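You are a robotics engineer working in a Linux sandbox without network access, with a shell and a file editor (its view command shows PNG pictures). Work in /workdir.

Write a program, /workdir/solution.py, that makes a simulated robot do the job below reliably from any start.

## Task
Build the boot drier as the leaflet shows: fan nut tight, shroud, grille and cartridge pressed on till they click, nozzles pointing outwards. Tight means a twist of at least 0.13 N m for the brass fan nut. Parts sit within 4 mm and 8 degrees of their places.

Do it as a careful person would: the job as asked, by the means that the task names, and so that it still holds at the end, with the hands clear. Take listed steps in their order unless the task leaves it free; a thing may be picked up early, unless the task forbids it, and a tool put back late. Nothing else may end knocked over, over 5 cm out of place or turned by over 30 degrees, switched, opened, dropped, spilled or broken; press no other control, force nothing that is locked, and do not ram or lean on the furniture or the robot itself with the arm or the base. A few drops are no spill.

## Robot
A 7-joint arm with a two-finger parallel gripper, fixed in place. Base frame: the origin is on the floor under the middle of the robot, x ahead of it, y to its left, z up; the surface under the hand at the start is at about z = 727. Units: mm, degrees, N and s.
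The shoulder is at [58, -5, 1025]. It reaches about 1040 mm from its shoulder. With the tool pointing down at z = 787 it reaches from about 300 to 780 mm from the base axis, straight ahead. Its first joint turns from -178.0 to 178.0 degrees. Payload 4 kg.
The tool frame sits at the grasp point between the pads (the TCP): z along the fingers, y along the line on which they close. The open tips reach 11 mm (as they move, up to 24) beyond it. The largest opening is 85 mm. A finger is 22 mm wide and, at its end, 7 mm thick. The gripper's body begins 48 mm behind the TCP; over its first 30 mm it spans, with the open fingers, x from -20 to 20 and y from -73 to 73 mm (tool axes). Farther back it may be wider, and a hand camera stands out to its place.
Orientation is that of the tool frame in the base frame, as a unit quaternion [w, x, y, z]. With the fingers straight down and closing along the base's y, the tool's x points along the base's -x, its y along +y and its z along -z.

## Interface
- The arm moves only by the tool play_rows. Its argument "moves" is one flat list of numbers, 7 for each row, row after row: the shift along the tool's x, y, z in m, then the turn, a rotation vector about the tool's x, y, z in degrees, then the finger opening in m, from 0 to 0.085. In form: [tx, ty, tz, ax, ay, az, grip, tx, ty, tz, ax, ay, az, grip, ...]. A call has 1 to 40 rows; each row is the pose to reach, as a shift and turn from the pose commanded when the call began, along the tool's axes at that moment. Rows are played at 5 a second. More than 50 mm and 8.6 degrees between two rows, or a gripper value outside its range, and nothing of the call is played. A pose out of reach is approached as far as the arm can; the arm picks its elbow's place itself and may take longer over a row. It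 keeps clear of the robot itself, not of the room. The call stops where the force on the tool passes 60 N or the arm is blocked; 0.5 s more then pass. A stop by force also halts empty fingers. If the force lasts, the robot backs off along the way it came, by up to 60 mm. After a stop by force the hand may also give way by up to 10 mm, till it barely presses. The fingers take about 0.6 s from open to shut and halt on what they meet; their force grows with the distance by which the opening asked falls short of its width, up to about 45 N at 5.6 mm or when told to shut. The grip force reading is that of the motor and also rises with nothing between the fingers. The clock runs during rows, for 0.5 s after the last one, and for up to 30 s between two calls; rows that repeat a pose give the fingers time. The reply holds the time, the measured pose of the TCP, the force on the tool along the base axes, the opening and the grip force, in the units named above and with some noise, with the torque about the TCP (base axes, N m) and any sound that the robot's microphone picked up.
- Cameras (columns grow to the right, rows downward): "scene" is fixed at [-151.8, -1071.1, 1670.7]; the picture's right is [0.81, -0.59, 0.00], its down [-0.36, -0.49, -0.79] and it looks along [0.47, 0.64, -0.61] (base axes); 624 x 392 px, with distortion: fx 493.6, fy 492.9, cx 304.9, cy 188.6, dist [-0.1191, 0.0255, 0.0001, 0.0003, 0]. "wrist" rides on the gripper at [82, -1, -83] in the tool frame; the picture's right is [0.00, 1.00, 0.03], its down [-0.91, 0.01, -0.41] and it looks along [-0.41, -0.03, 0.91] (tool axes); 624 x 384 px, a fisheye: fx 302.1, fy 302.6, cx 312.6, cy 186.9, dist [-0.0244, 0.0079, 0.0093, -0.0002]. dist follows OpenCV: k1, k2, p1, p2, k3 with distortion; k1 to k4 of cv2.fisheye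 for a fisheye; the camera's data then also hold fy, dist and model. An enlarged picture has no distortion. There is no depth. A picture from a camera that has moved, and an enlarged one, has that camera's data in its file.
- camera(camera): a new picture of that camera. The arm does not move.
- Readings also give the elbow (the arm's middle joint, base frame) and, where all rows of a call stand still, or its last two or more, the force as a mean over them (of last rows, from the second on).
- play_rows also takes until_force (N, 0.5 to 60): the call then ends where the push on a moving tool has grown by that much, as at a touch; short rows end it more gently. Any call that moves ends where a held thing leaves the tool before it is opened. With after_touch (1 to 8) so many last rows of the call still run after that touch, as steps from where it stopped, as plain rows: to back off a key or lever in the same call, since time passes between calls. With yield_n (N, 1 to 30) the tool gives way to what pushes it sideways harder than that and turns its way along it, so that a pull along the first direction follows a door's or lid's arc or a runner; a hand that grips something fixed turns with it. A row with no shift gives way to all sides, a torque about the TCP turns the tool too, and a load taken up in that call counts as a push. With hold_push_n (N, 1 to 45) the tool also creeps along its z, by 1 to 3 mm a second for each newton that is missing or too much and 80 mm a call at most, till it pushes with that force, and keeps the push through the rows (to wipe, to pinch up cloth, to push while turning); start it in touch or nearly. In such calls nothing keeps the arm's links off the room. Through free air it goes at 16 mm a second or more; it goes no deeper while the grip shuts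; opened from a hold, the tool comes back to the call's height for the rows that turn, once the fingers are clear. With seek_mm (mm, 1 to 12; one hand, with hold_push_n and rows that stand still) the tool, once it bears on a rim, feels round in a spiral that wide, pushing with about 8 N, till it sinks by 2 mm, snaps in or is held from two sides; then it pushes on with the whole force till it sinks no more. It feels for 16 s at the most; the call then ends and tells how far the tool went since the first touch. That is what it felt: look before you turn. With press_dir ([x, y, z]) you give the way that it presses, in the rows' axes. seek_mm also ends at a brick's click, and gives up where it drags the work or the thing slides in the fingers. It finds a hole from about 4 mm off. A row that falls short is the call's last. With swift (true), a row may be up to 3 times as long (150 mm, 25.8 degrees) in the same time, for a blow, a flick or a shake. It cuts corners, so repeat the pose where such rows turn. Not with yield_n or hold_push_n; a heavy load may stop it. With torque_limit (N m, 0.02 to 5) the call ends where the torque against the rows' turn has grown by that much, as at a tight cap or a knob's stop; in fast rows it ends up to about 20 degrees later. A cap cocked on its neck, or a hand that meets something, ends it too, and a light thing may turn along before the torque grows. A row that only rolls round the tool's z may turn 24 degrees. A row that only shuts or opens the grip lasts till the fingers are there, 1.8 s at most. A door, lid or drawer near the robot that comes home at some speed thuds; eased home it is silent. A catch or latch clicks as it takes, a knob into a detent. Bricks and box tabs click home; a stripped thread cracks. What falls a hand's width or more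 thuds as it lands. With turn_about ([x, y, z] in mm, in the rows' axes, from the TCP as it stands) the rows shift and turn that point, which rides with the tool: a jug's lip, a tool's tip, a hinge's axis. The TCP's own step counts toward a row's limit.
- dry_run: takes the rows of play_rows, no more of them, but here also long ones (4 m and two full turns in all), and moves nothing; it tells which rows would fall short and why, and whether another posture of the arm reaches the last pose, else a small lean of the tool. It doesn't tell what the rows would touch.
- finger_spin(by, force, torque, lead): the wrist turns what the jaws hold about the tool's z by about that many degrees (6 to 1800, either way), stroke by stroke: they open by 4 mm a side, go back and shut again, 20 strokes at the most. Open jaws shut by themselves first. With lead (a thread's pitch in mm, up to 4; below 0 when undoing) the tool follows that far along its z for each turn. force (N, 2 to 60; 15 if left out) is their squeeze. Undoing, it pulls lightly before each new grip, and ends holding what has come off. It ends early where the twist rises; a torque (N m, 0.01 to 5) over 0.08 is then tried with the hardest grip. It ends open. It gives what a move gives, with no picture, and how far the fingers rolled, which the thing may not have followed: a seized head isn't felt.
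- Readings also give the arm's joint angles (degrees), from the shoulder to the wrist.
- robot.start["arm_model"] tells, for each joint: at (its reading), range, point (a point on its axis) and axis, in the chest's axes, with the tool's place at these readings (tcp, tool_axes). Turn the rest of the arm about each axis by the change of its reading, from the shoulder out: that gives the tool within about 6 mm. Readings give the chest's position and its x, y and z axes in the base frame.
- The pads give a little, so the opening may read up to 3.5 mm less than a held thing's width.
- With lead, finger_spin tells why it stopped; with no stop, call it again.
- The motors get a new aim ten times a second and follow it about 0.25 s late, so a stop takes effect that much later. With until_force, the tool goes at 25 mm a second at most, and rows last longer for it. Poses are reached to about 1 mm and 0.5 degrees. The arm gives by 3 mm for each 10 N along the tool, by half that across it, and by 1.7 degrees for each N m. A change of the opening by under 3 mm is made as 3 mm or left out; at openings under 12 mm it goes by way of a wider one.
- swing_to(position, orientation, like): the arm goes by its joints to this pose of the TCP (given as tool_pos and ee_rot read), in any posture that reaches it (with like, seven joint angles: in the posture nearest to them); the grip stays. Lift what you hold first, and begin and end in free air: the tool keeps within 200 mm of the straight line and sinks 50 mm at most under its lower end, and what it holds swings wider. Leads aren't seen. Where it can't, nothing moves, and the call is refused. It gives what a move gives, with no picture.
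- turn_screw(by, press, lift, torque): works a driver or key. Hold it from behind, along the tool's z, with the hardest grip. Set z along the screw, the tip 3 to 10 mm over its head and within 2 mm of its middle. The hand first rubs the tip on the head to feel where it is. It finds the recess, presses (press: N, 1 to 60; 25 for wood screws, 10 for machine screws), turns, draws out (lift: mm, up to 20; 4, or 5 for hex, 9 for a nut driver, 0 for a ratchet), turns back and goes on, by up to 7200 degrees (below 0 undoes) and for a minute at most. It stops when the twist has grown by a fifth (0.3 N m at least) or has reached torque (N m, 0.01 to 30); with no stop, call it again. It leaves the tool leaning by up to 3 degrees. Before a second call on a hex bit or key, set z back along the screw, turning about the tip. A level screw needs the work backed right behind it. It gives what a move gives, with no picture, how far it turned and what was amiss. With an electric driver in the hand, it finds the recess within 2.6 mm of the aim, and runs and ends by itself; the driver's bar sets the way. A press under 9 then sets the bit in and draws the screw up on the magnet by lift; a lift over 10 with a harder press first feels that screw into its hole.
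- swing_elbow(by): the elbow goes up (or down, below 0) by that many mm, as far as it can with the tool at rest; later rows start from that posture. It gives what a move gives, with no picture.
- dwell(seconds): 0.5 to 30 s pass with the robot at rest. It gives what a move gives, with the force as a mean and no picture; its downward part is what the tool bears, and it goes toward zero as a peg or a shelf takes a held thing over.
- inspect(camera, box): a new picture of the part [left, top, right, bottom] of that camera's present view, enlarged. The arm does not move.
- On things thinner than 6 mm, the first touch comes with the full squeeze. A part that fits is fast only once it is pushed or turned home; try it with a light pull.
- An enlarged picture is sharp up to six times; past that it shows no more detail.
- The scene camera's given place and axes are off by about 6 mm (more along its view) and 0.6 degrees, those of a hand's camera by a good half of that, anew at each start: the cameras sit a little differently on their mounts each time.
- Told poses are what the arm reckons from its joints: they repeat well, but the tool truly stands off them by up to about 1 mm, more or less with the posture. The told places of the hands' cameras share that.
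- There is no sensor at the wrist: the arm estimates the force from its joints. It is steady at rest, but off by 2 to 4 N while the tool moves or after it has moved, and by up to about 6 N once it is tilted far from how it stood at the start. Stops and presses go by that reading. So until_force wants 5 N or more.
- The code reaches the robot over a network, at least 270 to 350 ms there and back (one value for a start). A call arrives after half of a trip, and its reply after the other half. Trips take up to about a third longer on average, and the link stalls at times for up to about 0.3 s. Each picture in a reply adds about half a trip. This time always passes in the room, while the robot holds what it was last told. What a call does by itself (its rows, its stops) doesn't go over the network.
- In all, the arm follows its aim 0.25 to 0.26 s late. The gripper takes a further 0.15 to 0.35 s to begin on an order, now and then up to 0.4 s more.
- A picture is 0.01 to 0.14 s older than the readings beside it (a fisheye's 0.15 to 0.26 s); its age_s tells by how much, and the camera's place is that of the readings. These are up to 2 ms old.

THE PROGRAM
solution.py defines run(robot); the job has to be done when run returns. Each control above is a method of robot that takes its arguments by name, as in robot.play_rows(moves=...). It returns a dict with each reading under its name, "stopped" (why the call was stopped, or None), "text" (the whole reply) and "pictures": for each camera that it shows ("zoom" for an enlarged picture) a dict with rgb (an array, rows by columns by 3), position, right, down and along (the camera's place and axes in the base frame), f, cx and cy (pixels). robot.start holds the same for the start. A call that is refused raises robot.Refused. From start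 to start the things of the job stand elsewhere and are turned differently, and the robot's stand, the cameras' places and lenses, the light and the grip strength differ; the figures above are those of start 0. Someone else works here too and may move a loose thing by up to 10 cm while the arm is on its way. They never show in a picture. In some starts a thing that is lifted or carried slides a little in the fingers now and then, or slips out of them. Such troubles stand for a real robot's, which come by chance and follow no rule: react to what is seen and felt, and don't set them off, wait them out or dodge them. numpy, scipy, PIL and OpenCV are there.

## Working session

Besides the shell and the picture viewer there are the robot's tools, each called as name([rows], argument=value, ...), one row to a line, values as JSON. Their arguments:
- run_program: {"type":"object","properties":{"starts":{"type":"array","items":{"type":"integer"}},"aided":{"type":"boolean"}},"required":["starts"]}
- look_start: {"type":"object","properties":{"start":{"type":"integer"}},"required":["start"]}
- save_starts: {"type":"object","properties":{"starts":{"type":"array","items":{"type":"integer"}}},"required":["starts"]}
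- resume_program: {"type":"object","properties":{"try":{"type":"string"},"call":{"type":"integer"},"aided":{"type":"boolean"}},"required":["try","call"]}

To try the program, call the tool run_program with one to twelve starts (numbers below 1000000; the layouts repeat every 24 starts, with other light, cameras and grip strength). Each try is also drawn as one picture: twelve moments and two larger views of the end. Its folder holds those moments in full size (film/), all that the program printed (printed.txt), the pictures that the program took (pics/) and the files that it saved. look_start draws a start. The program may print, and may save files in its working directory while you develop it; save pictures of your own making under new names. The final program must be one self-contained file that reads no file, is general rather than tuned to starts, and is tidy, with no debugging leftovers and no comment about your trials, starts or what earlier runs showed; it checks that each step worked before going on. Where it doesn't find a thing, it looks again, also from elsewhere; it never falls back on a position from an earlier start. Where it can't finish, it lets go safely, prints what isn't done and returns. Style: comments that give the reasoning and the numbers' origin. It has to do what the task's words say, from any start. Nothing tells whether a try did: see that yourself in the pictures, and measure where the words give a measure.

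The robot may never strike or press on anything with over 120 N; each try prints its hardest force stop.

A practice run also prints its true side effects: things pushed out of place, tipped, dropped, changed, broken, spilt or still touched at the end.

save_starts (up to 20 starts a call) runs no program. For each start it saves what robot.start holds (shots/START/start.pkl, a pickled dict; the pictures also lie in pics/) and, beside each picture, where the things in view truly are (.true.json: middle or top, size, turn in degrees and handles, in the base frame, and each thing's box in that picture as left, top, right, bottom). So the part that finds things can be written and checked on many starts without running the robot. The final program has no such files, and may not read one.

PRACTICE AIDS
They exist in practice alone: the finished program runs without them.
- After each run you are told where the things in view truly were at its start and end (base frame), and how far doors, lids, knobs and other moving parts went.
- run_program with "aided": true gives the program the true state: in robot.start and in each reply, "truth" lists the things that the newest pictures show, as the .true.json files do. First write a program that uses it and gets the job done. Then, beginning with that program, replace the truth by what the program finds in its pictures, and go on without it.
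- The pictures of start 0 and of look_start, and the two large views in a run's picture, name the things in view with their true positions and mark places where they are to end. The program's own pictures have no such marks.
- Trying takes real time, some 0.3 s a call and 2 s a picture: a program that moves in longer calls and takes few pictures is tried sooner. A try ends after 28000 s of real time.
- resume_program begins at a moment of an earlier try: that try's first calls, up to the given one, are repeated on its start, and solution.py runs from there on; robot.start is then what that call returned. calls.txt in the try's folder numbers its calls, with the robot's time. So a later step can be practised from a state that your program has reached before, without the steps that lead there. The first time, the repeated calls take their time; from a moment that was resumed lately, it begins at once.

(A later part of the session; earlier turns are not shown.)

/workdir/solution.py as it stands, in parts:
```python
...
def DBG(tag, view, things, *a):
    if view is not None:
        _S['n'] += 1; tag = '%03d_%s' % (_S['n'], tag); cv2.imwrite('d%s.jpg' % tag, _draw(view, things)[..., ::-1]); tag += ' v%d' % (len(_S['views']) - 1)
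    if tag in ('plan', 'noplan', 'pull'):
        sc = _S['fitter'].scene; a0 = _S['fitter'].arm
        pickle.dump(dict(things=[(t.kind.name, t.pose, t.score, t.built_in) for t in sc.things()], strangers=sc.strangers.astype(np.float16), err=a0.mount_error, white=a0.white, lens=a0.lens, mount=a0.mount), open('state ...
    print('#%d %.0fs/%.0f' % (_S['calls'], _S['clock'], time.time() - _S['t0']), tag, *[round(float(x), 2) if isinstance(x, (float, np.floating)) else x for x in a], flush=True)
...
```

```bash
cd /workdir && cat src/f_planning.py
```

```text
# ---------------------------------------------------------------------------
# Planning: where the hand has room, how it can hold a part, and its way there.
# A cost of 1 is a slight drawback, such as a hand that leans by 60 degrees.
# ---------------------------------------------------------------------------

HOVER = 55.0  # the hand goes straight over this last stretch; that is more than any part is sunk or overlapped
AMPLE = 25.0  # room beyond this is all the same
STEP = 1.5  # degrees at the joints between the tests of a way, or 20 mm at the most
STROKE = 90  # a turn of the nut that keeps the camera off the leaflet and the last joint off its ends
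MOVE, EASY, HOPELESS = 1.0, 4.5, 24.0  # costs of taking a part at all, and of its whole way
# Where a way may pass near its ends and its middle: so far higher, nearer to the robot and to its left.
DETOURS = [(30, 0, 0), (70, 0, 0), (130, 0, 0), (120, 60, 0), (200, 40, 0), (200, 130, 0), (280, 90, 0), (280, 220, 0), (50, 120, 0),
           *((rise, inward, side * aside) for rise, inward, aside in ((30, 0, 90), (130, 30, 130), (260, 90, 130)) for side in (1, -1))]
FOREARM_SHAPE = Shape([cylinder(100, -50, FOREARM + 50)], 15)

# Where the pads can hold a part: a frame midway between them whose y is the way they close, the width there,
# how far the tips may go past that point (most first; less lets the hand lean more), and a cost.
Grip = collections.namedtuple('Grip', 'frame width depths cost')


def grips(frame, width, depths, cost=0.0):
    """A grip, and the same with the hand the other way round."""
    return [Grip(frame @ turn(z=yaw), width, depths, cost) for yaw in (0, 180)]


def by_ends(kind):
    return grips(shift(z=kind.height / 2) @ turn(x=90), kind.height, (6, 0), 1.5)


GRIPS = {
    ROTOR: [Grip(shift(z=21), 18, (5, 2), 0), Grip(shift(z=9), 48, (5, 2, -1), 0.3)],
    NUT: [Grip(shift(z=6.5), 21.5, (4, 1, -2), 0), *by_ends(NUT)],
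    SHROUD: [Grip(shift(z=54), 58, (12, 6), 0), Grip(shift(z=34), 58, (8, 3), 1), *grips(shift(0, 27.7, 60), 3, (6,), 3),
             *by_ends(SHROUD)],
    FILTER: [Grip(shift(z=17), 14, (4, 1, -2), 0), Grip(shift(z=5), 50.7, (3, 0), 1)],
    CARTRIDGE: [Grip(shift(z=24), 26, (10, 7, 4, 2), 0), *by_ends(CARTRIDGE)],
    GRILLE: [Grip(shift(z=13), 58, (5, 2, -1, -3), 0)],
    DISH: [*(Grip(shift(x, 0, 9), 58, (5.5, 3, 0, -3), abs(x) / 40) for x in (0, -24, 24)),
           *grips(shift(40.5, 0, 11) @ turn(z=90), 3, (5, 2), 1.5)],
    LONG: [Grip(shift(z=100), 32, (12, 8, 4), 0), Grip(shift(z=70), 32, (8, 4), 1), Grip(shift(z=34), 32, (8, 4), 2)],
    SHORT: [Grip(shift(z=56), 32, (12, 8, 4), 0), Grip(shift(z=34), 32, (8, 4), 1), *by_ends(SHORT)],
    # With the camera over the snout, the snout hides the hole that the nozzle is to go in.
    NOZZLE: [*(Grip(place @ turn(z=yaw), 34, (14, 9, 4), cost + yaw / 120)
               for place, cost in ((shift(3, 0, 54.5), 0), (shift(28, 0, 72), 0.7)) for yaw in (0, 180)),
             *(grip for y in (-6, 6) for z in (27, 31, 34) for grip in grips(shift(0, y, z) @ turn(z=90), 32, (6, 2, -1), 0.5)),
             *(grip for z in (30, 48) for grip in grips(SNOUT @ shift(z=z) @ turn(z=90), 25, (9, 5), 2))],
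}

# The hand at a grip: the part's pose, the tool's, the joints, the opening with which it comes or leaves
# empty, the pose from or to which it does so, and the pose over it with the part lifted.
Stance = collections.namedtuple('Stance', 'cost part tool joints opening aside above')
Hold = collections.namedtuple('Hold', 'cost tool width')  # with the tool's pose in the part's frame
Plan = collections.namedtuple('Plan', 'cost part hold pick seat place')  # one move, with the cost of those to follow


def between_pads(kind, hold, width):
    """The y, in the tool frame, of a part's points that lie well within the pads."""
    x, y, z = apply(inverse(hold), kind.shape.skin).T
    return y[(np.abs(x) < 10) & (np.abs(z - finger_reach(width) + 20) < 18.5)]


def tightness(kind, hold, width):
    """A cost for a hand that comes close to the part elsewhere than with its pads."""
    skin = apply(inverse(hold), kind.shape.skin)
    if hand(round(width + 5)).shape.distance(skin).min() < 1.5:
        return np.inf
    return 2 * ramp(hand(round(width + 12)).shape.distance(skin).min(), 5.5, 1.5)


@functools.lru_cache(None)
def holds(kind):
    """Each grip at each depth and lean at which the pads lie on the part's widest stretch."""
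    found = []
    for grip, lean in itertools.product(GRIPS[kind], np.arange(-180, 180, 7.5)):
        for depth in grip.depths:
            tool = grip.frame @ turn(y=180 + lean) @ shift(z=depth - finger_reach(grip.width))
            y = between_pads(kind, tool, grip.width)
            if grip.width < 6 or all(np.any(np.abs(side * y - grip.width / 2) < 0.7) for side in (1, -1)):
                found.append(Hold(grip.cost + (grip.depths[0] - depth) / 8 + tightness(kind, tool, grip.width), tool, grip.width))
    return [hold for hold in found if hold.cost < np.inf]


@functools.lru_cache(None)
def skewed_holds(kind):
    """Holds with the pads askew, so that they pinch the part by two edges. That will do to fetch it."""
    found = []
    for hold, skew in itertools.product(holds(kind)[::1 + len(holds(kind)) // 500], (-24, -12, 12, 24)):
        tool = hold.tool @ turn_about(pinch(hold.width), (skew, 0, 0))
        y = np.r_[0, between_pads(kind, tool, hold.width)]
        tool, width = tool @ shift(y=(y.max() + y.min()) / 2), np.ptp(y)
        if 0.95 * hold.width < width < min(hold.width + 10, 72):
            found.append(Hold(hold.cost + 2 + abs(skew) / 8 + tightness(kind, tool, width), tool, width))
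    return [hold for hold in found if hold.cost < np.inf]


def alike(kind, where):
    """The poses that the kind's symmetry makes the same. Those of a round part include the ones with y level."""
    if kind.folds == ROUND and abs(where[2, 2]) < 0.995:
        where = where @ turn(z=np.degrees(np.arctan2(where[2, 1], where[2, 0])))
    return [where @ turn(z=angle) for angle in np.arange(0, 360, 360 / (kind.folds or 24))]


def lean_of(tool):
    return angle_between(tool[..., :3, 2], -UP)


class Seat:
    """A place for a part: its poses on a thing, or on the part in another seat, and how deep it goes in or on."""

    def __init__(self, kind, under, offsets, depth=0.0):
        self.kind, self.under, self.depth, self.part = kind, under, depth, None
        # Less than this short of home, a part is past the rim. But the cartridge sits tight from its first millimetre on.
        self.entered = depth + 1.5 if kind is CARTRIDGE else max(depth - 2.5, 2.5)
        self.offsets = np.reshape([same for offset in offsets for same in alike(kind, offset)], (-1, 4, 4))

    @property
    def support(self):
        return self.under.part if isinstance(self.under, Seat) else self.under

    @property
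    def goals(self):
        return self.support.pose @ self.offsets

    @property
    def upward(self):
        return self.support.pose[:3, 2]

    @property
    def place(self):
        """Where its part is going to be, even if the seat under it is empty yet."""
        return (self.support.pose if self.support else self.under.place) @ self.offsets[0]

    def nearest(self, where):
        return min(self.goals, key=lambda goal: sum(gap(goal, where)))

    def fill(self, part):
        """Notes that a part is built in. Of its like poses it gets the first goal's, from which the seats on it count."""
        self.part, part.built_in = part, True
        part.pose = min(alike(self.kind, part.pose), key=lambda where: gap(where, self.goals[0])[1])

    def empty(self):
        self.part.built_in, self.part = False, None

    def holds(self, where):
        """Whether a part is in this seat, with a margin to the task's 4 mm and 8 degrees. One that clicks may stand proud yet."""
        goal = self.nearest(where)
        x, y, z = (inverse(goal) @ where)[:3, 3]
        proud = self.entered + 1 if self.kind in CLICKING else 3.5
        return np.hypot(x, y) < 3.5 and -10 < z < proud and difference(self.kind, goal, where)[1] < 7


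def own_seat(part):
    """The place where a part is now, as a seat."""
    return Seat(part.kind, part, [inverse(part.pose) @ alike(part.kind, part.pose)[0]])


def leaflet(base):
    """The seats in the leaflet's order. Within a step the far sockets come first, so that nothing is reached over."""
    sockets = sorted(SOCKETS, key=lambda socket: -length((base.pose @ socket)[:2, 3]))
    longs = [Seat(LONG, base, [socket @ shift(z=SOCKET_TOP - SPIGOT)], SPIGOT) for socket in sockets]
    shorts = [Seat(SHORT, seat, [shift(z=LONG.height - SPIGOT)], SPIGOT) for seat in longs if seat.offsets[0, 0, 3] < 0]
    nozzles = []
    for seat in longs:
        top = next((short for short in shorts if short.under is seat), seat)
        nozzles.append(Seat(NOZZLE, top, [shift(z=top.kind.height - SPIGOT) @ turn(z=0 if top is seat else 180)], SPIGOT))
    return [Seat(ROTOR, base, [SHAFT @ shift(z=59)], 37),
            Seat(NUT, base, [SHAFT @ shift(z=85 + THREAD)], 11 - THREAD),
            Seat(SHROUD, base, [SHAFT @ shift(z=DECK)], 7),
            Seat(FILTER, base, [SHAFT @ shift(z=DECK + LEDGE)], SHROUD.height - LEDGE),
            Seat(GRILLE, base, [SHAFT @ shift(z=DECK + SHROUD.height - 6)], 6),
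            Seat(CARTRIDGE, base, [WELL @ shift(z=54)], 10),
            *(Seat(DISH, base, [socket @ shift(z=DECK)], SOCKET_TOP - DECK) for socket in sockets),
            *longs, *shorts, *nozzles]


def cheapest_way(guesses, price, bound, patience):
    """The cost and the nodes of the cheapest way from node 0 to node 1; no nodes if it costs more than the bound.

    `guesses` maps each leg, a rising pair of nodes, to the least that it can cost. Its true price takes long to
    work out, so that is asked only for the way that looks best. With each `patience` of prices asked, the legs
    that are still unknown are taken to cost 1 more.
    """
    number = {leg: n for n, leg in enumerate(guesses)}
    ends, costs = np.array(list(guesses), int).reshape(-1, 2).T, np.array(list(guesses.values()), float)
    unknown, size = np.ones(len(costs), bool), ends.max(initial=1) + 1
    while True:
        graph = sparse.csr_matrix((costs + unknown * np.sum(~unknown) / patience, ends), (size, size))
        totals, onward = csgraph.dijkstra(graph, False, 1, True, limit=bound)
        if totals[0] > bound:
            return np.inf, []
        way = [0]
        while way[-1] != 1:
            way.append(onward[way[-1]])
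        legs = [number[min(leg), max(leg)] for leg in itertools.pairwise(way)]
        # The two end legs fail most often.
        leg = next((leg for leg in (legs[0], *legs[::-1]) if unknown[leg]), None)
        if leg is None:
            return totals[0], way
        costs[leg], unknown[leg] = price(*ends[:, leg]), False


class Obstacles:
    """All that the arm has to keep clear of, but for some things, and with some more."""

    def __init__(self, scene, *but, more=()):
        points = np.vstack([thing.skin for thing in (*scene.things(*but), *more)])
        self.scene, self.points, self.stances = scene, points[scene.height(points) > 1], {}

    def room(self, shape, where):
        """The least distance of a shape from the table, the mat and the known things."""
        p = apply(inverse(where), self.points)
        p = p[np.all((p > shape.bounds[0] - AMPLE) & (p < shape.bounds[1] + AMPLE), 1)]
        return min(shape.distance(p).min(initial=AMPLE), self.scene.height(apply(where, shape.corners)).min())

    def intrusion(self, shape, where):
        """A cost for coming near strangers. Their map errs on the safe side, so this forbids nothing."""
        return (max(AMPLE - self.scene.from_strangers(apply(where, shape.skin)).min(), 0) / 15) ** 2

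    def crowding(self, shape, where, least):
        room = self.room(shape, where)
        return np.inf if room < least else 3 * ramp(room, least + 12, least) ** 2 + self.intrusion(shape, where)

    def forearm_crowding(self, joints):
        tool, elbow = forward(joints)
        wrist = apply(tool, -HAND_LENGTH * UP)
        return self.crowding(FOREARM_SHAPE, shift(*elbow) @ turn(*aligning(UP, wrist - elbow)), 10)

    def stance(self, kind, where, hold, upward):
        """How the hand can stand at a hold on a part that comes or leaves along `upward`, or None."""
        def room_if_open(shape, T):
            return min(self.room(shape, T), shape.distance(apply(inverse(T) @ where, kind.shape.skin)).min())

        tool, width, shut = where @ hold.tool, hold.width, hand(round(hold.width))
        if self.room(shut.tips, tool) < 1.5:
            return None
        # The fingers open only so far that they have as much room outside as inside.
        play = max(itertools.takewhile(lambda play: room_if_open(hand(min(round(width + 3.5 * play), 96)).tips, tool) > 1,
                                       (2, 3, 5, 8, 11)), default=0)
        if not play:
            return None
        opening, above, best = min(round(width + 2 * play), 85), shift(*upward * HOVER) @ tool, None
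        cost = 3 / play + self.slant(tool) + self.crowding(hand(opening).bulk, tool, 4)
        if cost == np.inf or any(self.room(shut.shape, blend(tool, above, share)) < 1.5 for share in (0.3, 0.6, 1)):
            return None
        # Better not to lift what lies under something else, nor to do again what has failed.
        cost += 3 * (self.room(kind.shape, shift(*upward * 0.8 * HOVER) @ where) < -1)
        cost += 2 * sum(np.all(np.less(gap(tool, failure), (12, 20))) for failure in self.scene.failures)
        for way in (-tool[:3, 2], unit(upward - tool[:3, 1] * (upward @ tool[:3, 1]))):
            aside = shift(*way * HOVER) @ tool
            if best or any(room_if_open(hand(opening).shape, blend(tool, aside, share)) < 1.5 for share in (0.15, 0.3, 0.6, 1)):
                continue
            ends = postures(aside), postures(above)
            for joints in sorted(postures(tool), key=awkwardness) if all(map(len, ends)) else ():
                steps = np.array([joints, *(rows[np.argmin(length(rows - joints))] for rows in ends)])
                total = cost + awkwardness(steps).max()
                if np.abs(steps - joints).max() < 2 * BENT and (not best or total < best.cost):
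                    total += self.forearm_crowding(joints)
                    if total < (best.cost if best else np.inf):
                        best = Stance(total, where, tool, joints, opening, aside, above)
        return best

    @staticmethod
    def slant(tools):
        """A cost for a hand that leans, for one finger being lower than the other, and for a camera too low to see much."""
        cost = (lean_of(tools) / 60) ** 2 + 4 * tools[..., 2, 1] ** 2 + 3 * ramp(tools[..., 2, 0], -0.4, -0.9) ** 2
        return np.where(lean_of(tools) < 82, cost, np.inf)

    def least_cost(self, tools):
        """What stances at these poses of the tool cost at least. No stance has more play than that of 0.3."""
        wrists = tools[..., :3, 3] - HAND_LENGTH * tools[..., :3, 2]
        lowest = tools[..., 2, 3] + np.min(tools[..., 2, :3] @ HAND_HULL.T, -1)
        possible = (length(wrists - SHOULDER) < UPPER_ARM + FOREARM - 4) & (lowest > self.scene.level - MAT_HEIGHT)
        return np.where(possible, self.slant(tools) + 0.3, np.inf)

    def best_stance(self, kind, poses, hold, upward):
        """The cheapest stance at one of these poses of a part, or None."""
        key, tools = (np.asarray(poses).tobytes(), hold.tool.tobytes()), np.asarray(poses) @ hold.tool
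        if key not in self.stances:
            best, costs = None, self.least_cost(tools)
            costs += [awkwardness(postures(tool)).min(initial=np.inf) if cost < np.inf else 0 for tool, cost in zip(tools, costs)]
            for i in np.argsort(costs):
                if costs[i] < (best.cost - 0.1 if best else np.inf):
                    stance = self.stance(kind, poses[i], hold, upward)
                    best = stance if stance and (not best or stance.cost < best.cost) else best
            self.stances[key] = best
        return self.stances[key]

    def plan(self, part, seat, rests=(), bound=HOPELESS, held=None, more_holds=()):
        """The first move on the cheapest way of a part to a seat, with new grips at these rests where that pays, or None.

        With no seat the way ends at a handy rest. `held` is the hold that the hand has on the part already.
        """
        def stance(place, hold):
            return self.best_stance(part.kind, places[place].goals, choice[hold - len(places)], places[place].upward if place else UP)

        def price(place, hold):
            if hold < len(places) or held and not place:
                return guesses[place, hold]
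            return stance(place, hold).cost + halves[hold - len(places)] + tolls[place] if stance(place, hold) else np.inf

        def toll(rest):
            # A rest should be near, and no place to roll from; and one that has been tried has not kept its promise.
            rolls = part.kind.folds == ROUND and abs(rest.place[2, 2]) < 0.5
            return gap(rest.place, part.pose)[0] / 800 + 1.5 * rolls + sum(gap(rest.place, old)[0] < 20 for old in part.places)

        # The nodes are the places, then the holds; a move is two legs.
        places, choice = [own_seat(part), seat, *rests], [*filter(None, [held]), *holds(part.kind), *more_holds]
        tools, halves = np.array([hold.tool for hold in choice]), np.array([hold.cost + MOVE for hold in choice]) / 2
        tolls, guesses = [0, 0, *map(toll, rests)], {(0, len(places)): MOVE / 2} if held else {}
        for i, place in enumerate(places):
            if place and (i or not held):
                costs = self.least_cost(place.goals[:, None] @ tools).min(0) + halves + tolls[i]
                guesses.update({(i, len(places) + k): costs[k] for k in np.flatnonzero(costs < bound)})
            if i > 1 and not seat:
                guesses[1, i] = self.remoteness(place.place @ shift(*part.kind.shape.middle)) + tolls[i]
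        cost, way = cheapest_way(guesses, price, bound, 250)
        if not way:
            return None
        pick = None if held else stance(0, way[1])
        return Plan(cost, part, choice[way[1] - len(places)], pick, places[way[2]], stance(way[2], way[1]))

    def remoteness(self, where):
        """A cost for a place being close to the base, or far from the 560 mm at which the arm has most choice."""
        return 0.1 + ((length(where[:2, 3]) - 560) / 140) ** 2 + 3 * ramp(self.scene.base.distance(where[:3, 3]), 130, 30) ** 2

    def stroke(self, seat, width):
        """The stance from which the hand has most room for a clockwise stroke on the nut, or None."""
        arcs = []
        for lean in (0, 10, -10, 20, -20, 30, -30):
            # The tips stay 3.5 mm over the rotor's hub, and the nut comes down between the pads.
            hold = Hold(0, shift(z=3.5 - THREAD) @ turn(y=180 + lean) @ shift(z=-finger_reach(width)), width)
            ring = [self.best_stance(NUT, [goal], hold, seat.upward) for goal in seat.goals[::-1]]
            arcs += [(ring * 2)[i:i + len(ring) * STROKE // 360 + 1] for i in range(len(ring))]
        arcs = [arc for arc in arcs if all(arc) and np.abs(np.diff([stance.joints for stance in arc], axis=0)).max() < 2 * BENT]
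        return min(arcs, key=lambda arc: max(stance.cost for stance in arc))[0] if arcs else None

    def spots(self, part, spare=()):
        """Three roomy and handy points of the mat, the best first, clear also of some things that are to come."""
        grid = np.array(list(itertools.product(range(-390, 391, 30), range(-120, 121, 30), [0])))
        points = apply(self.scene.mat.pose, grid)
        taken = np.vstack([self.points, *(thing.skin for thing in spare)])
        room = spatial.cKDTree(taken[self.scene.height(taken) < LONG.height + AMPLE, :2]).query(points[:, :2])[0]
        costs = ([self.remoteness(shift(*point)) for point in points] + length(points - part.middle) / 500
                 - np.minimum(room, 110) / 25 + 100 * (room < part.kind.shape.radius + 8))
        spots = []
        for i in np.argsort(costs):
            if len(spots) < 3 and all(length(grid[i] - spot) > 80 for spot in spots):
                spots.append(grid[i])
        return spots

    def rests(self, part, spare=()):
        """Seats where a part can be set down meanwhile, upright or on its side, clear of some things that are to come."""
        scene, kind, spare = self.scene, part.kind, [*spare, *self.scene.lost]
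        faces = [turn(z=yaw) @ side for yaw in range(0, 360, 30) for side in ([turn(x=90), turn(x=-90)] if kind is NOZZLE else [turn(y=90)])]
        if kind in PEGS:  # these stand firmly only in a rack
            seats = [Seat(kind, scene.mat, [hole @ turn(z=yaw)], 18) for hole in RACK_HOLES for yaw in range(0, 360 // kind.folds, 90)]
        else:
            seats, faces = [], [turn(z=yaw) for yaw in range(0, 180, 30 if kind.folds else 180)] + faces
        for spot, face in itertools.product(self.spots(part, spare), faces):
            offset = shift(*spot) @ face @ shift(*-kind.shape.middle)
            seats.append(Seat(kind, scene.mat, [shift(z=-apply(offset, kind.shape.corners)[:, 2].min()) @ offset]))
        things = Obstacles(scene, part, more=spare)
        return [seat for seat in seats
                if all(things.room(kind.shape, shift(z=seat.depth + height) @ seat.place) > 4 for height in (5, 25, 45))]

    def peril(self, tool, shapes):
        """A cost for the chance that the load, if it slipped here, would bounce off the table."""
        if len(shapes) == 1:
            return 0
        x, y, z = apply(inverse(self.scene.mat.pose) @ tool @ shapes[1][1], shapes[1][0].corners).T
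        # The table ends about 150 mm beside the mat and 80 mm before it.
        margin = min(MAT_SIZE[0] / 2 + 150 - abs(x.mean()), MAT_SIZE[1] / 2 + 80 + y.mean())
        return 0.5 * np.exp(min(-margin / max(0.7 * z.min(), 30), 1))

    def leg_cost(self, start, end, shapes):
        """A cost for swinging from one posture to another with the hand and its load, as (shape, pose in the tool frame)."""
        path = joint_path(start, end, STEP)
        cost = 0.5 + np.sum(length(np.diff([forward(joints)[0][:3, 3] for joints in path], axis=0))) / 1000 + len(path) / 200
        # A part may have been moved since it was seen, so the way should lead over the tallest, too;
        # but what is carried should not have far to fall.
        lofty = LONG.height + 10 if len(shapes) == 1 else SHROUD.height
        for joints in sorted(path, key=lambda joints: np.sum(joints) % 1):  # out of order, a clash shows sooner
            tool = forward(joints)[0]
            for shape, offset in shapes:
                room = self.room(shape, tool @ offset)
                low = ramp(apply(tool @ offset, shape.corners)[:, 2].min() - self.scene.level, lofty, lofty - 60)
                cost += (np.inf if room < 1 else 0) + 3 * ramp(room, AMPLE, 0) ** 3 + 0.2 * low + self.intrusion(shape, tool @ offset) / 3
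            cost += self.forearm_crowding(joints) + self.peril(tool, shapes)
            if cost == np.inf:
                break
        return cost

    def route(self, start, goal, shapes, refused):
        """All stops of (pose, joints) on a clear way from one such stop to another, or none. Refused legs are left out."""
        def guess(i, k):
            steps = np.max(np.abs(stops[i][1] - stops[k][1]) / STRIDES) / STEP
            return 0.5 + gap(stops[i][0], stops[k][0])[0] / 1000 + steps * (1 / 400 + (perils[i] + perils[k]) / 2.5)

        stops, middle = [start, goal], (start[1] + goal[1]) / 2
        halfway = pose(forward(middle)[0][:3, :3], (start[0] + goal[0])[:3, 3] / 2), middle
        for (tool, joints), (rise, inward, aside) in itertools.product((start, goal, halfway), DETOURS):
            outward = unit(tool[:3, 3] * (1, 1, 0))
            stop = shift(*rise * UP - inward * outward + aside * np.cross(UP, outward)) @ tool
            near = nearest_posture(stop, joints)
            if near is not None and near[1] > -10 and self.leg_cost(near, near, shapes) < np.inf:
                stops.append((stop, near))
        perils = [self.peril(stop, shapes) for stop, _ in stops]
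        guesses = {(i, k): guess(i, k) for i, k in itertools.combinations(range(len(stops)), 2)
                   if i or not any(np.allclose(stops[k][1], joints, atol=3) for joints in refused)}
        _, way = cheapest_way(guesses, lambda i, k: self.leg_cost(stops[i][1], stops[k][1], shapes), 200, 10 * len(shapes))
        return [stops[i] for i in way]


def cheapest(scene, parts, planner, bound=HOPELESS):
    """The best of the plans that planner(obstacles, part, bound) makes for some parts."""
    best = None
    for part in parts:
        best = planner(Obstacles(scene, part), part, best.cost - 0.2 if best else bound) or best
    return best


def clear_away(scene, parts, spare=(), depth=2):
    """A move that takes one of these parts to a handy place, or else a part that is in the way of that; or None."""
    def fetch(obstacles, part, bound):
        return obstacles.plan(part, None, Obstacles(scene, part).rests(part, spare), bound, more_holds=more_holds(part.kind))

    # As a last resort, ducts and nozzles are taken out again.
    loose, pegs = [part for part in scene.parts if not part.built_in], [part for part in scene.parts if part.kind in PEGS]
    for movable, more_holds in itertools.product((loose, loose + pegs), (lambda kind: (), skewed_holds)):
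        plan = cheapest(scene, parts, fetch) if movable is loose else None
        for part in parts if depth else ():
            wish = None if plan else fetch(Obstacles(scene, *movable), part, HOPELESS)
            if wish:
                hands = [Thing(hand(wish.pick.opening), tool) for tool in (wish.pick.tool, wish.pick.aside, wish.pick.above)]
                in_the_way = {scene.topmost(other) for other in movable if min(h.distance(other.skin).min() for h in hands) < 6}
                plan = clear_away(scene, in_the_way - {part}, [*spare, *hands], depth - 1)
        if plan:
            return plan
    return None


def next_move(scene, seats):
    """The move that does most towards filling the first of these empty seats, or None."""
    def direct(obstacles, part, bound):
        return obstacles.plan(part, seat, (), bound)

    def roundabout(obstacles, part, bound):
        return obstacles.plan(part, seat, obstacles.rests(part), bound)

    seat, loose = seats[0], [part for part in scene.parts if not part.built_in]
    # What has fallen on the base goes first, whatever it is.
    strays = list(filter(scene.on_base, loose))
    plan = clear_away(scene, [part for part in strays if part.kind is not seat.kind])
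    # Before the ducts stand, what they would cut off from the hand is fetched from behind them.
    for part in [part for part in loose if part.kind in PEGS and seat.kind is LONG]:
        coming = [Thing(later.kind, later.place) for later in seats if PEGS.index(later.kind) <= PEGS.index(part.kind)]
        if not (plan or part.fetched or Obstacles(scene, *loose, more=coming).plan(part, own_seat(part), (), EASY + 1)):
            plan, part.fetched = clear_away(scene, [part], coming), True
    if plan:
        return plan
    parts = [part for part in strays if part.kind is seat.kind] or scene.loose(seat.kind)
    return cheapest(scene, parts, direct, EASY) or cheapest(scene, parts, roundabout) or clear_away(scene, parts)
```

```bash
cd /workdir && cat > dev/head.py <<'EOF'
"""Builds the boot drier in the leaflet's order: fan rotor, fan nut, shroud, filter, grille, cartridge,
four drip dishes, four long ducts, two short ducts, and four nozzles that point outwards.

The hand camera surveys the table, and every part is found by matching its model's outline in several
views. For each empty seat a planner picks a part, a grip and a clear way, with a rest and a new grip
where the part lies badly. Over the seat, one picture measures both the held part and the seat. After
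each step the result is checked by sight, touch or sound; after trouble the place is looked at afresh.
"""
EOF
cat > final.sh <<'EOF'
#!/bin/sh
cd /workdir; cat dev/head.py src/*.py | grep -v '^ *DBG(' > solution.py
python -c "
import runpy; runpy.run_path('solution.py')" && wc -l solution.py && ! grep -n DBG solution.py
EOF
chmod +x final.sh; ./final.sh; awk '{print length}' solution.py | sort -n | uniq -c | tail -25; python -m pyflakes solution.py 2>&1 | head; grep -n -i -E "start [0-9]|trial|run [0-9]|earlier|try " solution.py
```

```text
2317 solution.py
     10 116
     15 117
     11 118
      7 119
      6 120
      6 121
     15 122
      6 123
      4 124
      8 125
      4 126
      5 127
      8 128
      4 129
      6 130
      2 131
      3 132
      3 133
      3 134
      1 135
      2 136
      1 138
      1 139
      1 140
      1 141
python3.13: No module named pyflakes
1391:    """The poses that the kind's symmetry makes the same. Those of a round part include the ones with y level."""
1868:            aside = np.random.uniform(-80, 80) if self.scene else 0  # a second try should not get the same pictures
2264:            # What won't come home at the second try is taken out and put in afresh.
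```

```bash
cd /workdir && ls runs/030_start186 2>/dev/null | head -20; ls runs | tail -15; ls runs/030_start186/film 2>/dev/null
```

```text
calls.txt
d001_pick.jpg
d002_seat.jpg
d003_seat.jpg
d004_done.jpg
d005_pick.jpg
d006_seat.jpg
d007_seat.jpg
d008_done.jpg
d009_pick.jpg
d010_pick.jpg
d011_seat.jpg
d012_seat.jpg
d013_done.jpg
d014_pick.jpg
d015_seat.jpg
d016_seat.jpg
d017_done.jpg
d018_pick.jpg
d019_seat.jpg
029_start162
029_start164
029_start165
030_start169
030_start175
030_start177
030_start178
030_start179
030_start180
030_start182
030_start183
030_start184
030_start186
030_start188
030_start189
00_0s.png
01_67s.png
02_126s.png
03_265s.png
04_424s.png
05_654s.png
06_1056s.png
07_1306s.png
08_1610s.png
09_1986s.png
10_2447s.png
11_3000s.png
```

```bash
cd /workdir && for f in src/*.py; do awk -v f=$f 'length>120 && $0 !~ /^ *DBG\(/ {print f":"NR":"length": "$0}' $f; done | sed 's/src\///'
```

```text
b_parts.py:68:122: ROTOR = Kind('fan rotor', [cylinder(48, 0, 14, rims='TBS'), cylinder(18, 14, 26, 8.6, rims='TSt')], 'dark', ROUND, step=2)
b_parts.py:70:131: NUT = Kind('fan nut', [cylinder(21.8, 0, 12.5, 7.4, rims=''), cylinder(20.8, 0, 12.5, 7.4, rims='TBt')], 'yellow', ROUND, step=1.2,
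c_vision.py:54:136:         return distance < 2 * radius or np.all(np.abs(self.project(point) - self.size / 2) < self.size / 2 + radius * self.f / distance)
c_vision.py:102:125:                 suits = np.maximum(suits, 0.9 * ramp(channel / max(np.percentile(channel[::3, ::3], 99.8), 200), 0.93, 0.97))
c_vision.py:153:123:         inside, outside = np.where((beside > inset)[:, None], (suits[:, 4:], suits[:, :-4]), (suits[:, :-4], suits[:, 4:]))
c_vision.py:179:124:         self.points, self.across, self.outer, self.pixel, self.frames, self.offsets, self.weights, self.pulls = self.columns
c_vision.py:245:129:             Match(thing.kind, thing.pose, views, [Thing(kind, where), *others, *set(group) - {thing}], reach) for thing in group)
c_vision.py:256:123:     """Finds how the camera truly sits on its mount: only then do views from far and near agree on the mat and the base."""
c_vision.py:260:133:         matches = [Match(t.kind, t.pose, views, scene.things(t), reach, t.kind.shape if reach > 6 else t.kind.marks) for t in things]
c_vision.py:317:124:             cv2.polylines(explained, np.round(view.project(np.stack([p - 2 * t, p + 2 * t], 1))).astype(np.int32), False, 1)
d_scene.py:66:133:             where = min((where @ turn_about(rack.shape.middle, (0, 0, yaw)) for yaw in (0, 180)), key=lambda T: gap(T, base.pose)[0])
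d_scene.py:67:127:             # The rows of holes, and what stands in them, can put that find off by a good part of a rack, or on the other rack.
d_scene.py:117:132:         stack = [other for other in self.parts if part.built_in and other.built_in and length((other.pose - part.pose)[:2, 3]) < 20]
d_scene.py:131:125:         """The poses in which a spigot can stand: in the racks, in the base's sockets and in the ducts among these things."""
d_scene.py:234:128:         if kind in (NUT, CARTRIDGE):  # in one view, floor tiles and labels match so small an outline; in all of them they don't
d_scene.py:250:130:                 part.score = (score - 0.1 * (1 - self.footing(part, others))) * (part.score > SURE or credit(part, views, others))
d_scene.py:264:122:         _, labels, facts, _ = cv2.connectedComponentsWithStats(1 - cv2.dilate(fences, None, iterations=4), connectivity=4)
d_scene.py:286:123:         cv2.fillConvexPoly(beyond, cv2.convexHull(((corners - MAP_CORNER[:2]) / MAP_CELL[:2]).round().astype(np.int32)), 0)
e_arm.py:33:139:     """How the tool gives to a force, in mm for each N. As measured in presses: 1100 N m a radian at the big joints, and 0.35 all round."""
e_arm.py:34:130:     levers = np.array([(forward(joints + step)[0] - forward(joints)[0])[:3, 3] / np.radians(0.1) for step in 0.1 * np.eye(7)[:4]])
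e_arm.py:49:123:     q1, q2 = np.degrees([np.arctan2(ahead * elbow[:, 1], ahead * elbow[:, 0]), ahead * np.arccos(elbow[:, 2] / UPPER_ARM)])
e_arm.py:122:122:             self.aim = blend(self.aim, poses[-1], np.clip((self.pose - self.aim)[:3, 3] @ way / (way @ way + 1e-9), 0, 1))
e_arm.py:146:126:         own_way, angles = (way @ self.aim[:3, :3]).round(4).tolist(), wriggle * np.sin(np.linspace(0, 2 * np.pi, 5 * seconds))
e_arm.py:155:140:         self.play([shift(*aside * (LIGHT - pushed) * min(i / 4, 1)) @ self.aim for i in range(1, 13)], hold_push_n=LIGHT, press_dir=own_way)
e_arm.py:168:131:         """One short swing. Now and then the robot finds no way for one; rows do as well where the wrist is far from its limits."""
e_arm.py:171:129:             reply = self.read(self.robot.swing_to(position=goal[:3, 3].tolist(), orientation=[w, x, y, z], like=joints.tolist()))
e_arm.py:181:129:         """Goes by the joints, in pieces, so that the robot can't choose a way of its own. Tells what stopped it, if anything."""
e_arm.py:206:121:         return View(reply['pictures']['zoom'], self.mount_error, self.white, Thing(hand(round(self.opening)), self.pose))
e_arm.py:209:122:         """The tool's pose that puts the camera at `eye` with the point 12 degrees over its axis, clear of the fingers."""
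f_planning.py:14:133: DETOURS = [(30, 0, 0), (70, 0, 0), (130, 0, 0), (120, 60, 0), (200, 40, 0), (200, 130, 0), (280, 90, 0), (280, 220, 0), (50, 120, 0),
f_planning.py:15:136:            *((rise, inward, side * aside) for rise, inward, aside in ((30, 0, 90), (130, 30, 130), (260, 90, 130)) for side in (1, -1))]
f_planning.py:35:121:     SHROUD: [Grip(shift(z=54), 58, (12, 6), 0), Grip(shift(z=34), 58, (8, 3), 1), *grips(shift(0, 27.7, 60), 3, (6,), 3),
f_planning.py:47:128:              *(grip for y in (-6, 6) for z in (27, 31, 34) for grip in grips(shift(0, y, z) @ turn(z=90), 32, (6, 2, -1), 0.5)),
f_planning.py:81:130:                 found.append(Hold(grip.cost + (grip.depths[0] - depth) / 8 + tightness(kind, tool, grip.width), tool, grip.width))
f_planning.py:114:122:         # Less than this short of home, a part is past the rim. But the cartridge sits tight from its first millimetre on.
f_planning.py:139:122:         """Notes that a part is built in. Of its like poses it gets the first goal's, from which the seats on it count."""
f_planning.py:147:130:         """Whether a part is in this seat, with a margin to the task's 4 mm and 8 degrees. One that clicks may stand proud yet."""
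f_planning.py:167:122:         nozzles.append(Seat(NOZZLE, top, [shift(z=top.kind.height - SPIGOT) @ turn(z=0 if top is seat else 180)], SPIGOT))
f_planning.py:239:122:         play = max(itertools.takewhile(lambda play: room_if_open(hand(min(round(width + 3.5 * play), 96)).tips, tool) > 1,
f_planning.py:252:128:             if best or any(room_if_open(hand(opening).shape, blend(tool, aside, share)) < 1.5 for share in (0.15, 0.3, 0.6, 1)):
f_planning.py:266:124:         """A cost for a hand that leans, for one finger being lower than the other, and for a camera too low to see much."""
f_planning.py:282:130:             costs += [awkwardness(postures(tool)).min(initial=np.inf) if cost < np.inf else 0 for tool, cost in zip(tools, costs)]
f_planning.py:291:122:         """The first move on the cheapest way of a part to a seat, with new grips at these rests where that pays, or None.
f_planning.py:296:134:             return self.best_stance(part.kind, places[place].goals, choice[hold - len(places)], places[place].upward if place else UP)
f_planning.py:301:122:             return stance(place, hold).cost + halves[hold - len(places)] + tolls[place] if stance(place, hold) else np.inf
f_planning.py:306:127:             return gap(rest.place, part.pose)[0] / 800 + 1.5 * rolls + sum(gap(rest.place, old)[0] < 20 for old in part.places)
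f_planning.py:326:127:         return 0.1 + ((length(where[:2, 3]) - 560) / 140) ** 2 + 3 * ramp(self.scene.base.distance(where[:3, 3]), 130, 30) ** 2
f_planning.py:336:128:         arcs = [arc for arc in arcs if all(arc) and np.abs(np.diff([stance.joints for stance in arc], axis=0)).max() < 2 * BENT]
f_planning.py:354:122:         """Seats where a part can be set down meanwhile, upright or on its side, clear of some things that are to come."""
f_planning.py:356:141:         faces = [turn(z=yaw) @ side for yaw in range(0, 360, 30) for side in ([turn(x=90), turn(x=-90)] if kind is NOZZLE else [turn(y=90)])]
f_planning.py:358:135:             seats = [Seat(kind, scene.mat, [hole @ turn(z=yaw)], 18) for hole in RACK_HOLES for yaw in range(0, 360 // kind.folds, 90)]
f_planning.py:366:121:                 if all(things.room(kind.shape, shift(z=seat.depth + height) @ seat.place) > 4 for height in (5, 25, 45))]
f_planning.py:378:125:         """A cost for swinging from one posture to another with the hand and its load, as (shape, pose in the tool frame)."""
f_planning.py:380:125:         cost = 0.5 + np.sum(length(np.diff([forward(joints)[0][:3, 3] for joints in path], axis=0))) / 1000 + len(path) / 200
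f_planning.py:389:138:                 cost += (np.inf if room < 1 else 0) + 3 * ramp(room, AMPLE, 0) ** 3 + 0.2 * low + self.intrusion(shape, tool @ offset) / 3
f_planning.py:396:123:         """All stops of (pose, joints) on a clear way from one such stop to another, or none. Refused legs are left out."""
f_planning.py:412:123:         _, way = cheapest_way(guesses, lambda i, k: self.leg_cost(stops[i][1], stops[k][1], shapes), 200, 10 * len(shapes))
f_planning.py:427:125:         return obstacles.plan(part, None, Obstacles(scene, part).rests(part, spare), bound, more_holds=more_holds(part.kind))
f_planning.py:430:122:     loose, pegs = [part for part in scene.parts if not part.built_in], [part for part in scene.parts if part.kind in PEGS]
f_planning.py:436:125:                 hands = [Thing(hand(wish.pick.opening), tool) for tool in (wish.pick.tool, wish.pick.aside, wish.pick.above)]
f_planning.py:437:128:                 in_the_way = {scene.topmost(other) for other in movable if min(h.distance(other.skin).min() for h in hands) < 6}
g_worker.py:30:128:         self.load, self.in_hand, self.width = None, np.eye(4), 0  # the part that is held, its pose in the tool frame, its width
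g_worker.py:49:126:         shapes = [(hand(round(arm.opening)).shape, np.eye(4))] + ([(self.load.kind.shape, self.in_hand)] if self.load else [])
g_worker.py:74:124:         """A list with one view of a ball, from the best of these (cost, eye, heading) that can be reached, or with none."""
g_worker.py:81:130:             if tries and (not obstacles or obstacles.crowding(hand(85).shape, tool, 15) + obstacles.forearm_crowding(joints) < 1):
g_worker.py:98:134:                  apply(shift(*point) @ turn(z=bearing(point) + side + aside) @ turn(y=lean - steeper), (200 + radius + farther) * UP),
g_worker.py:111:125:         for places in ([(630, -200), (630, 20), (630, 240)], [(500, 450), (760, 0), (500, -450)], [(450, -150), (450, 150)]):
g_worker.py:143:125:         """Looks closer at doubtful finds. While a part of these kinds is missing, scans the table again from each height."""
g_worker.py:159:122:         """Measures the base from three sides, and gives these views. If it is not where it was, finds it from high up."""
g_worker.py:165:127:             # The more is built in, the less shows of the base itself; but all except the ducts sit on it with hardly any play.
g_worker.py:167:127:             riders, others = [(part.kind, inverse(scene.base.pose) @ part.pose) for part in firm], set(scene.parts) - set(firm)
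g_worker.py:168:126:             starts = scene.base.pose, fit(BASE, scene.base.pose, views, others, (14, 10, 7, 4), doubt(10, 4), None, riders)[0]
h_job.py:23:122:         """Brings the open hand to a stance, corrected by a last look at the thing round a point. Gives the correction."""
h_job.py:71:121:         held = shift(y=-apply(held, pinch(width))[1]) @ turn_about(pinch(width), aligning(held[:3, 1], (0, 1, 0))) @ held
h_job.py:79:132:             self.arm.press(-where[:3, 2], [15], seconds=4, wriggle=12 if self.load.kind.folds == ROUND else 1.5, about=where[:3, 3])
h_job.py:93:121:         """Measures the load and the seat in one picture, so that the errors of arm and camera cancel. Gives the goal."""
h_job.py:101:126:                 where, score = fit(support.kind, support.pose, [view], others, reaches, standing(support), support.kind.marks)
h_job.py:161:128:     """Corrects a part's pose in the tool frame, and scores it. It can have slid between the pads, or squared itself to them."""
h_job.py:172:129:         slides = [((x, 0, z), (0, angle, 0)) for x in range(-20, 21, 5) for z in range(-15, 31, 5) for angle in range(-77, 78, 7)
h_job.py:273:134:         """Tries the nut with the hardest grip. The arm's estimate holds steady at rest, so what it loses on opening was the twist."""
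h_job.py:297:128:             stopped = arm.play([turned(angle) @ start for angle in np.linspace(0, STROKE, 13)[1:]], torque_limit=0.3)['stopped']
h_job.py:301:121:             if (stopped or done > (THREAD - 1) * 360) and any(self.twist(turned(angle)) > TIGHT for angle in (1.2, 2.4)):
h_job.py:316:132:             hold = shift(z=part.kind.height + seat.depth + 3) @ turn(y=180 + lean) @ shift(min(lean, 10), 0, -finger_reach(opening))
h_job.py:384:122:         if self.scene and not any(self.hover((430, y, self.scene.level + z)) for z in (440, 390) for y in (0, 200, -200)):
```

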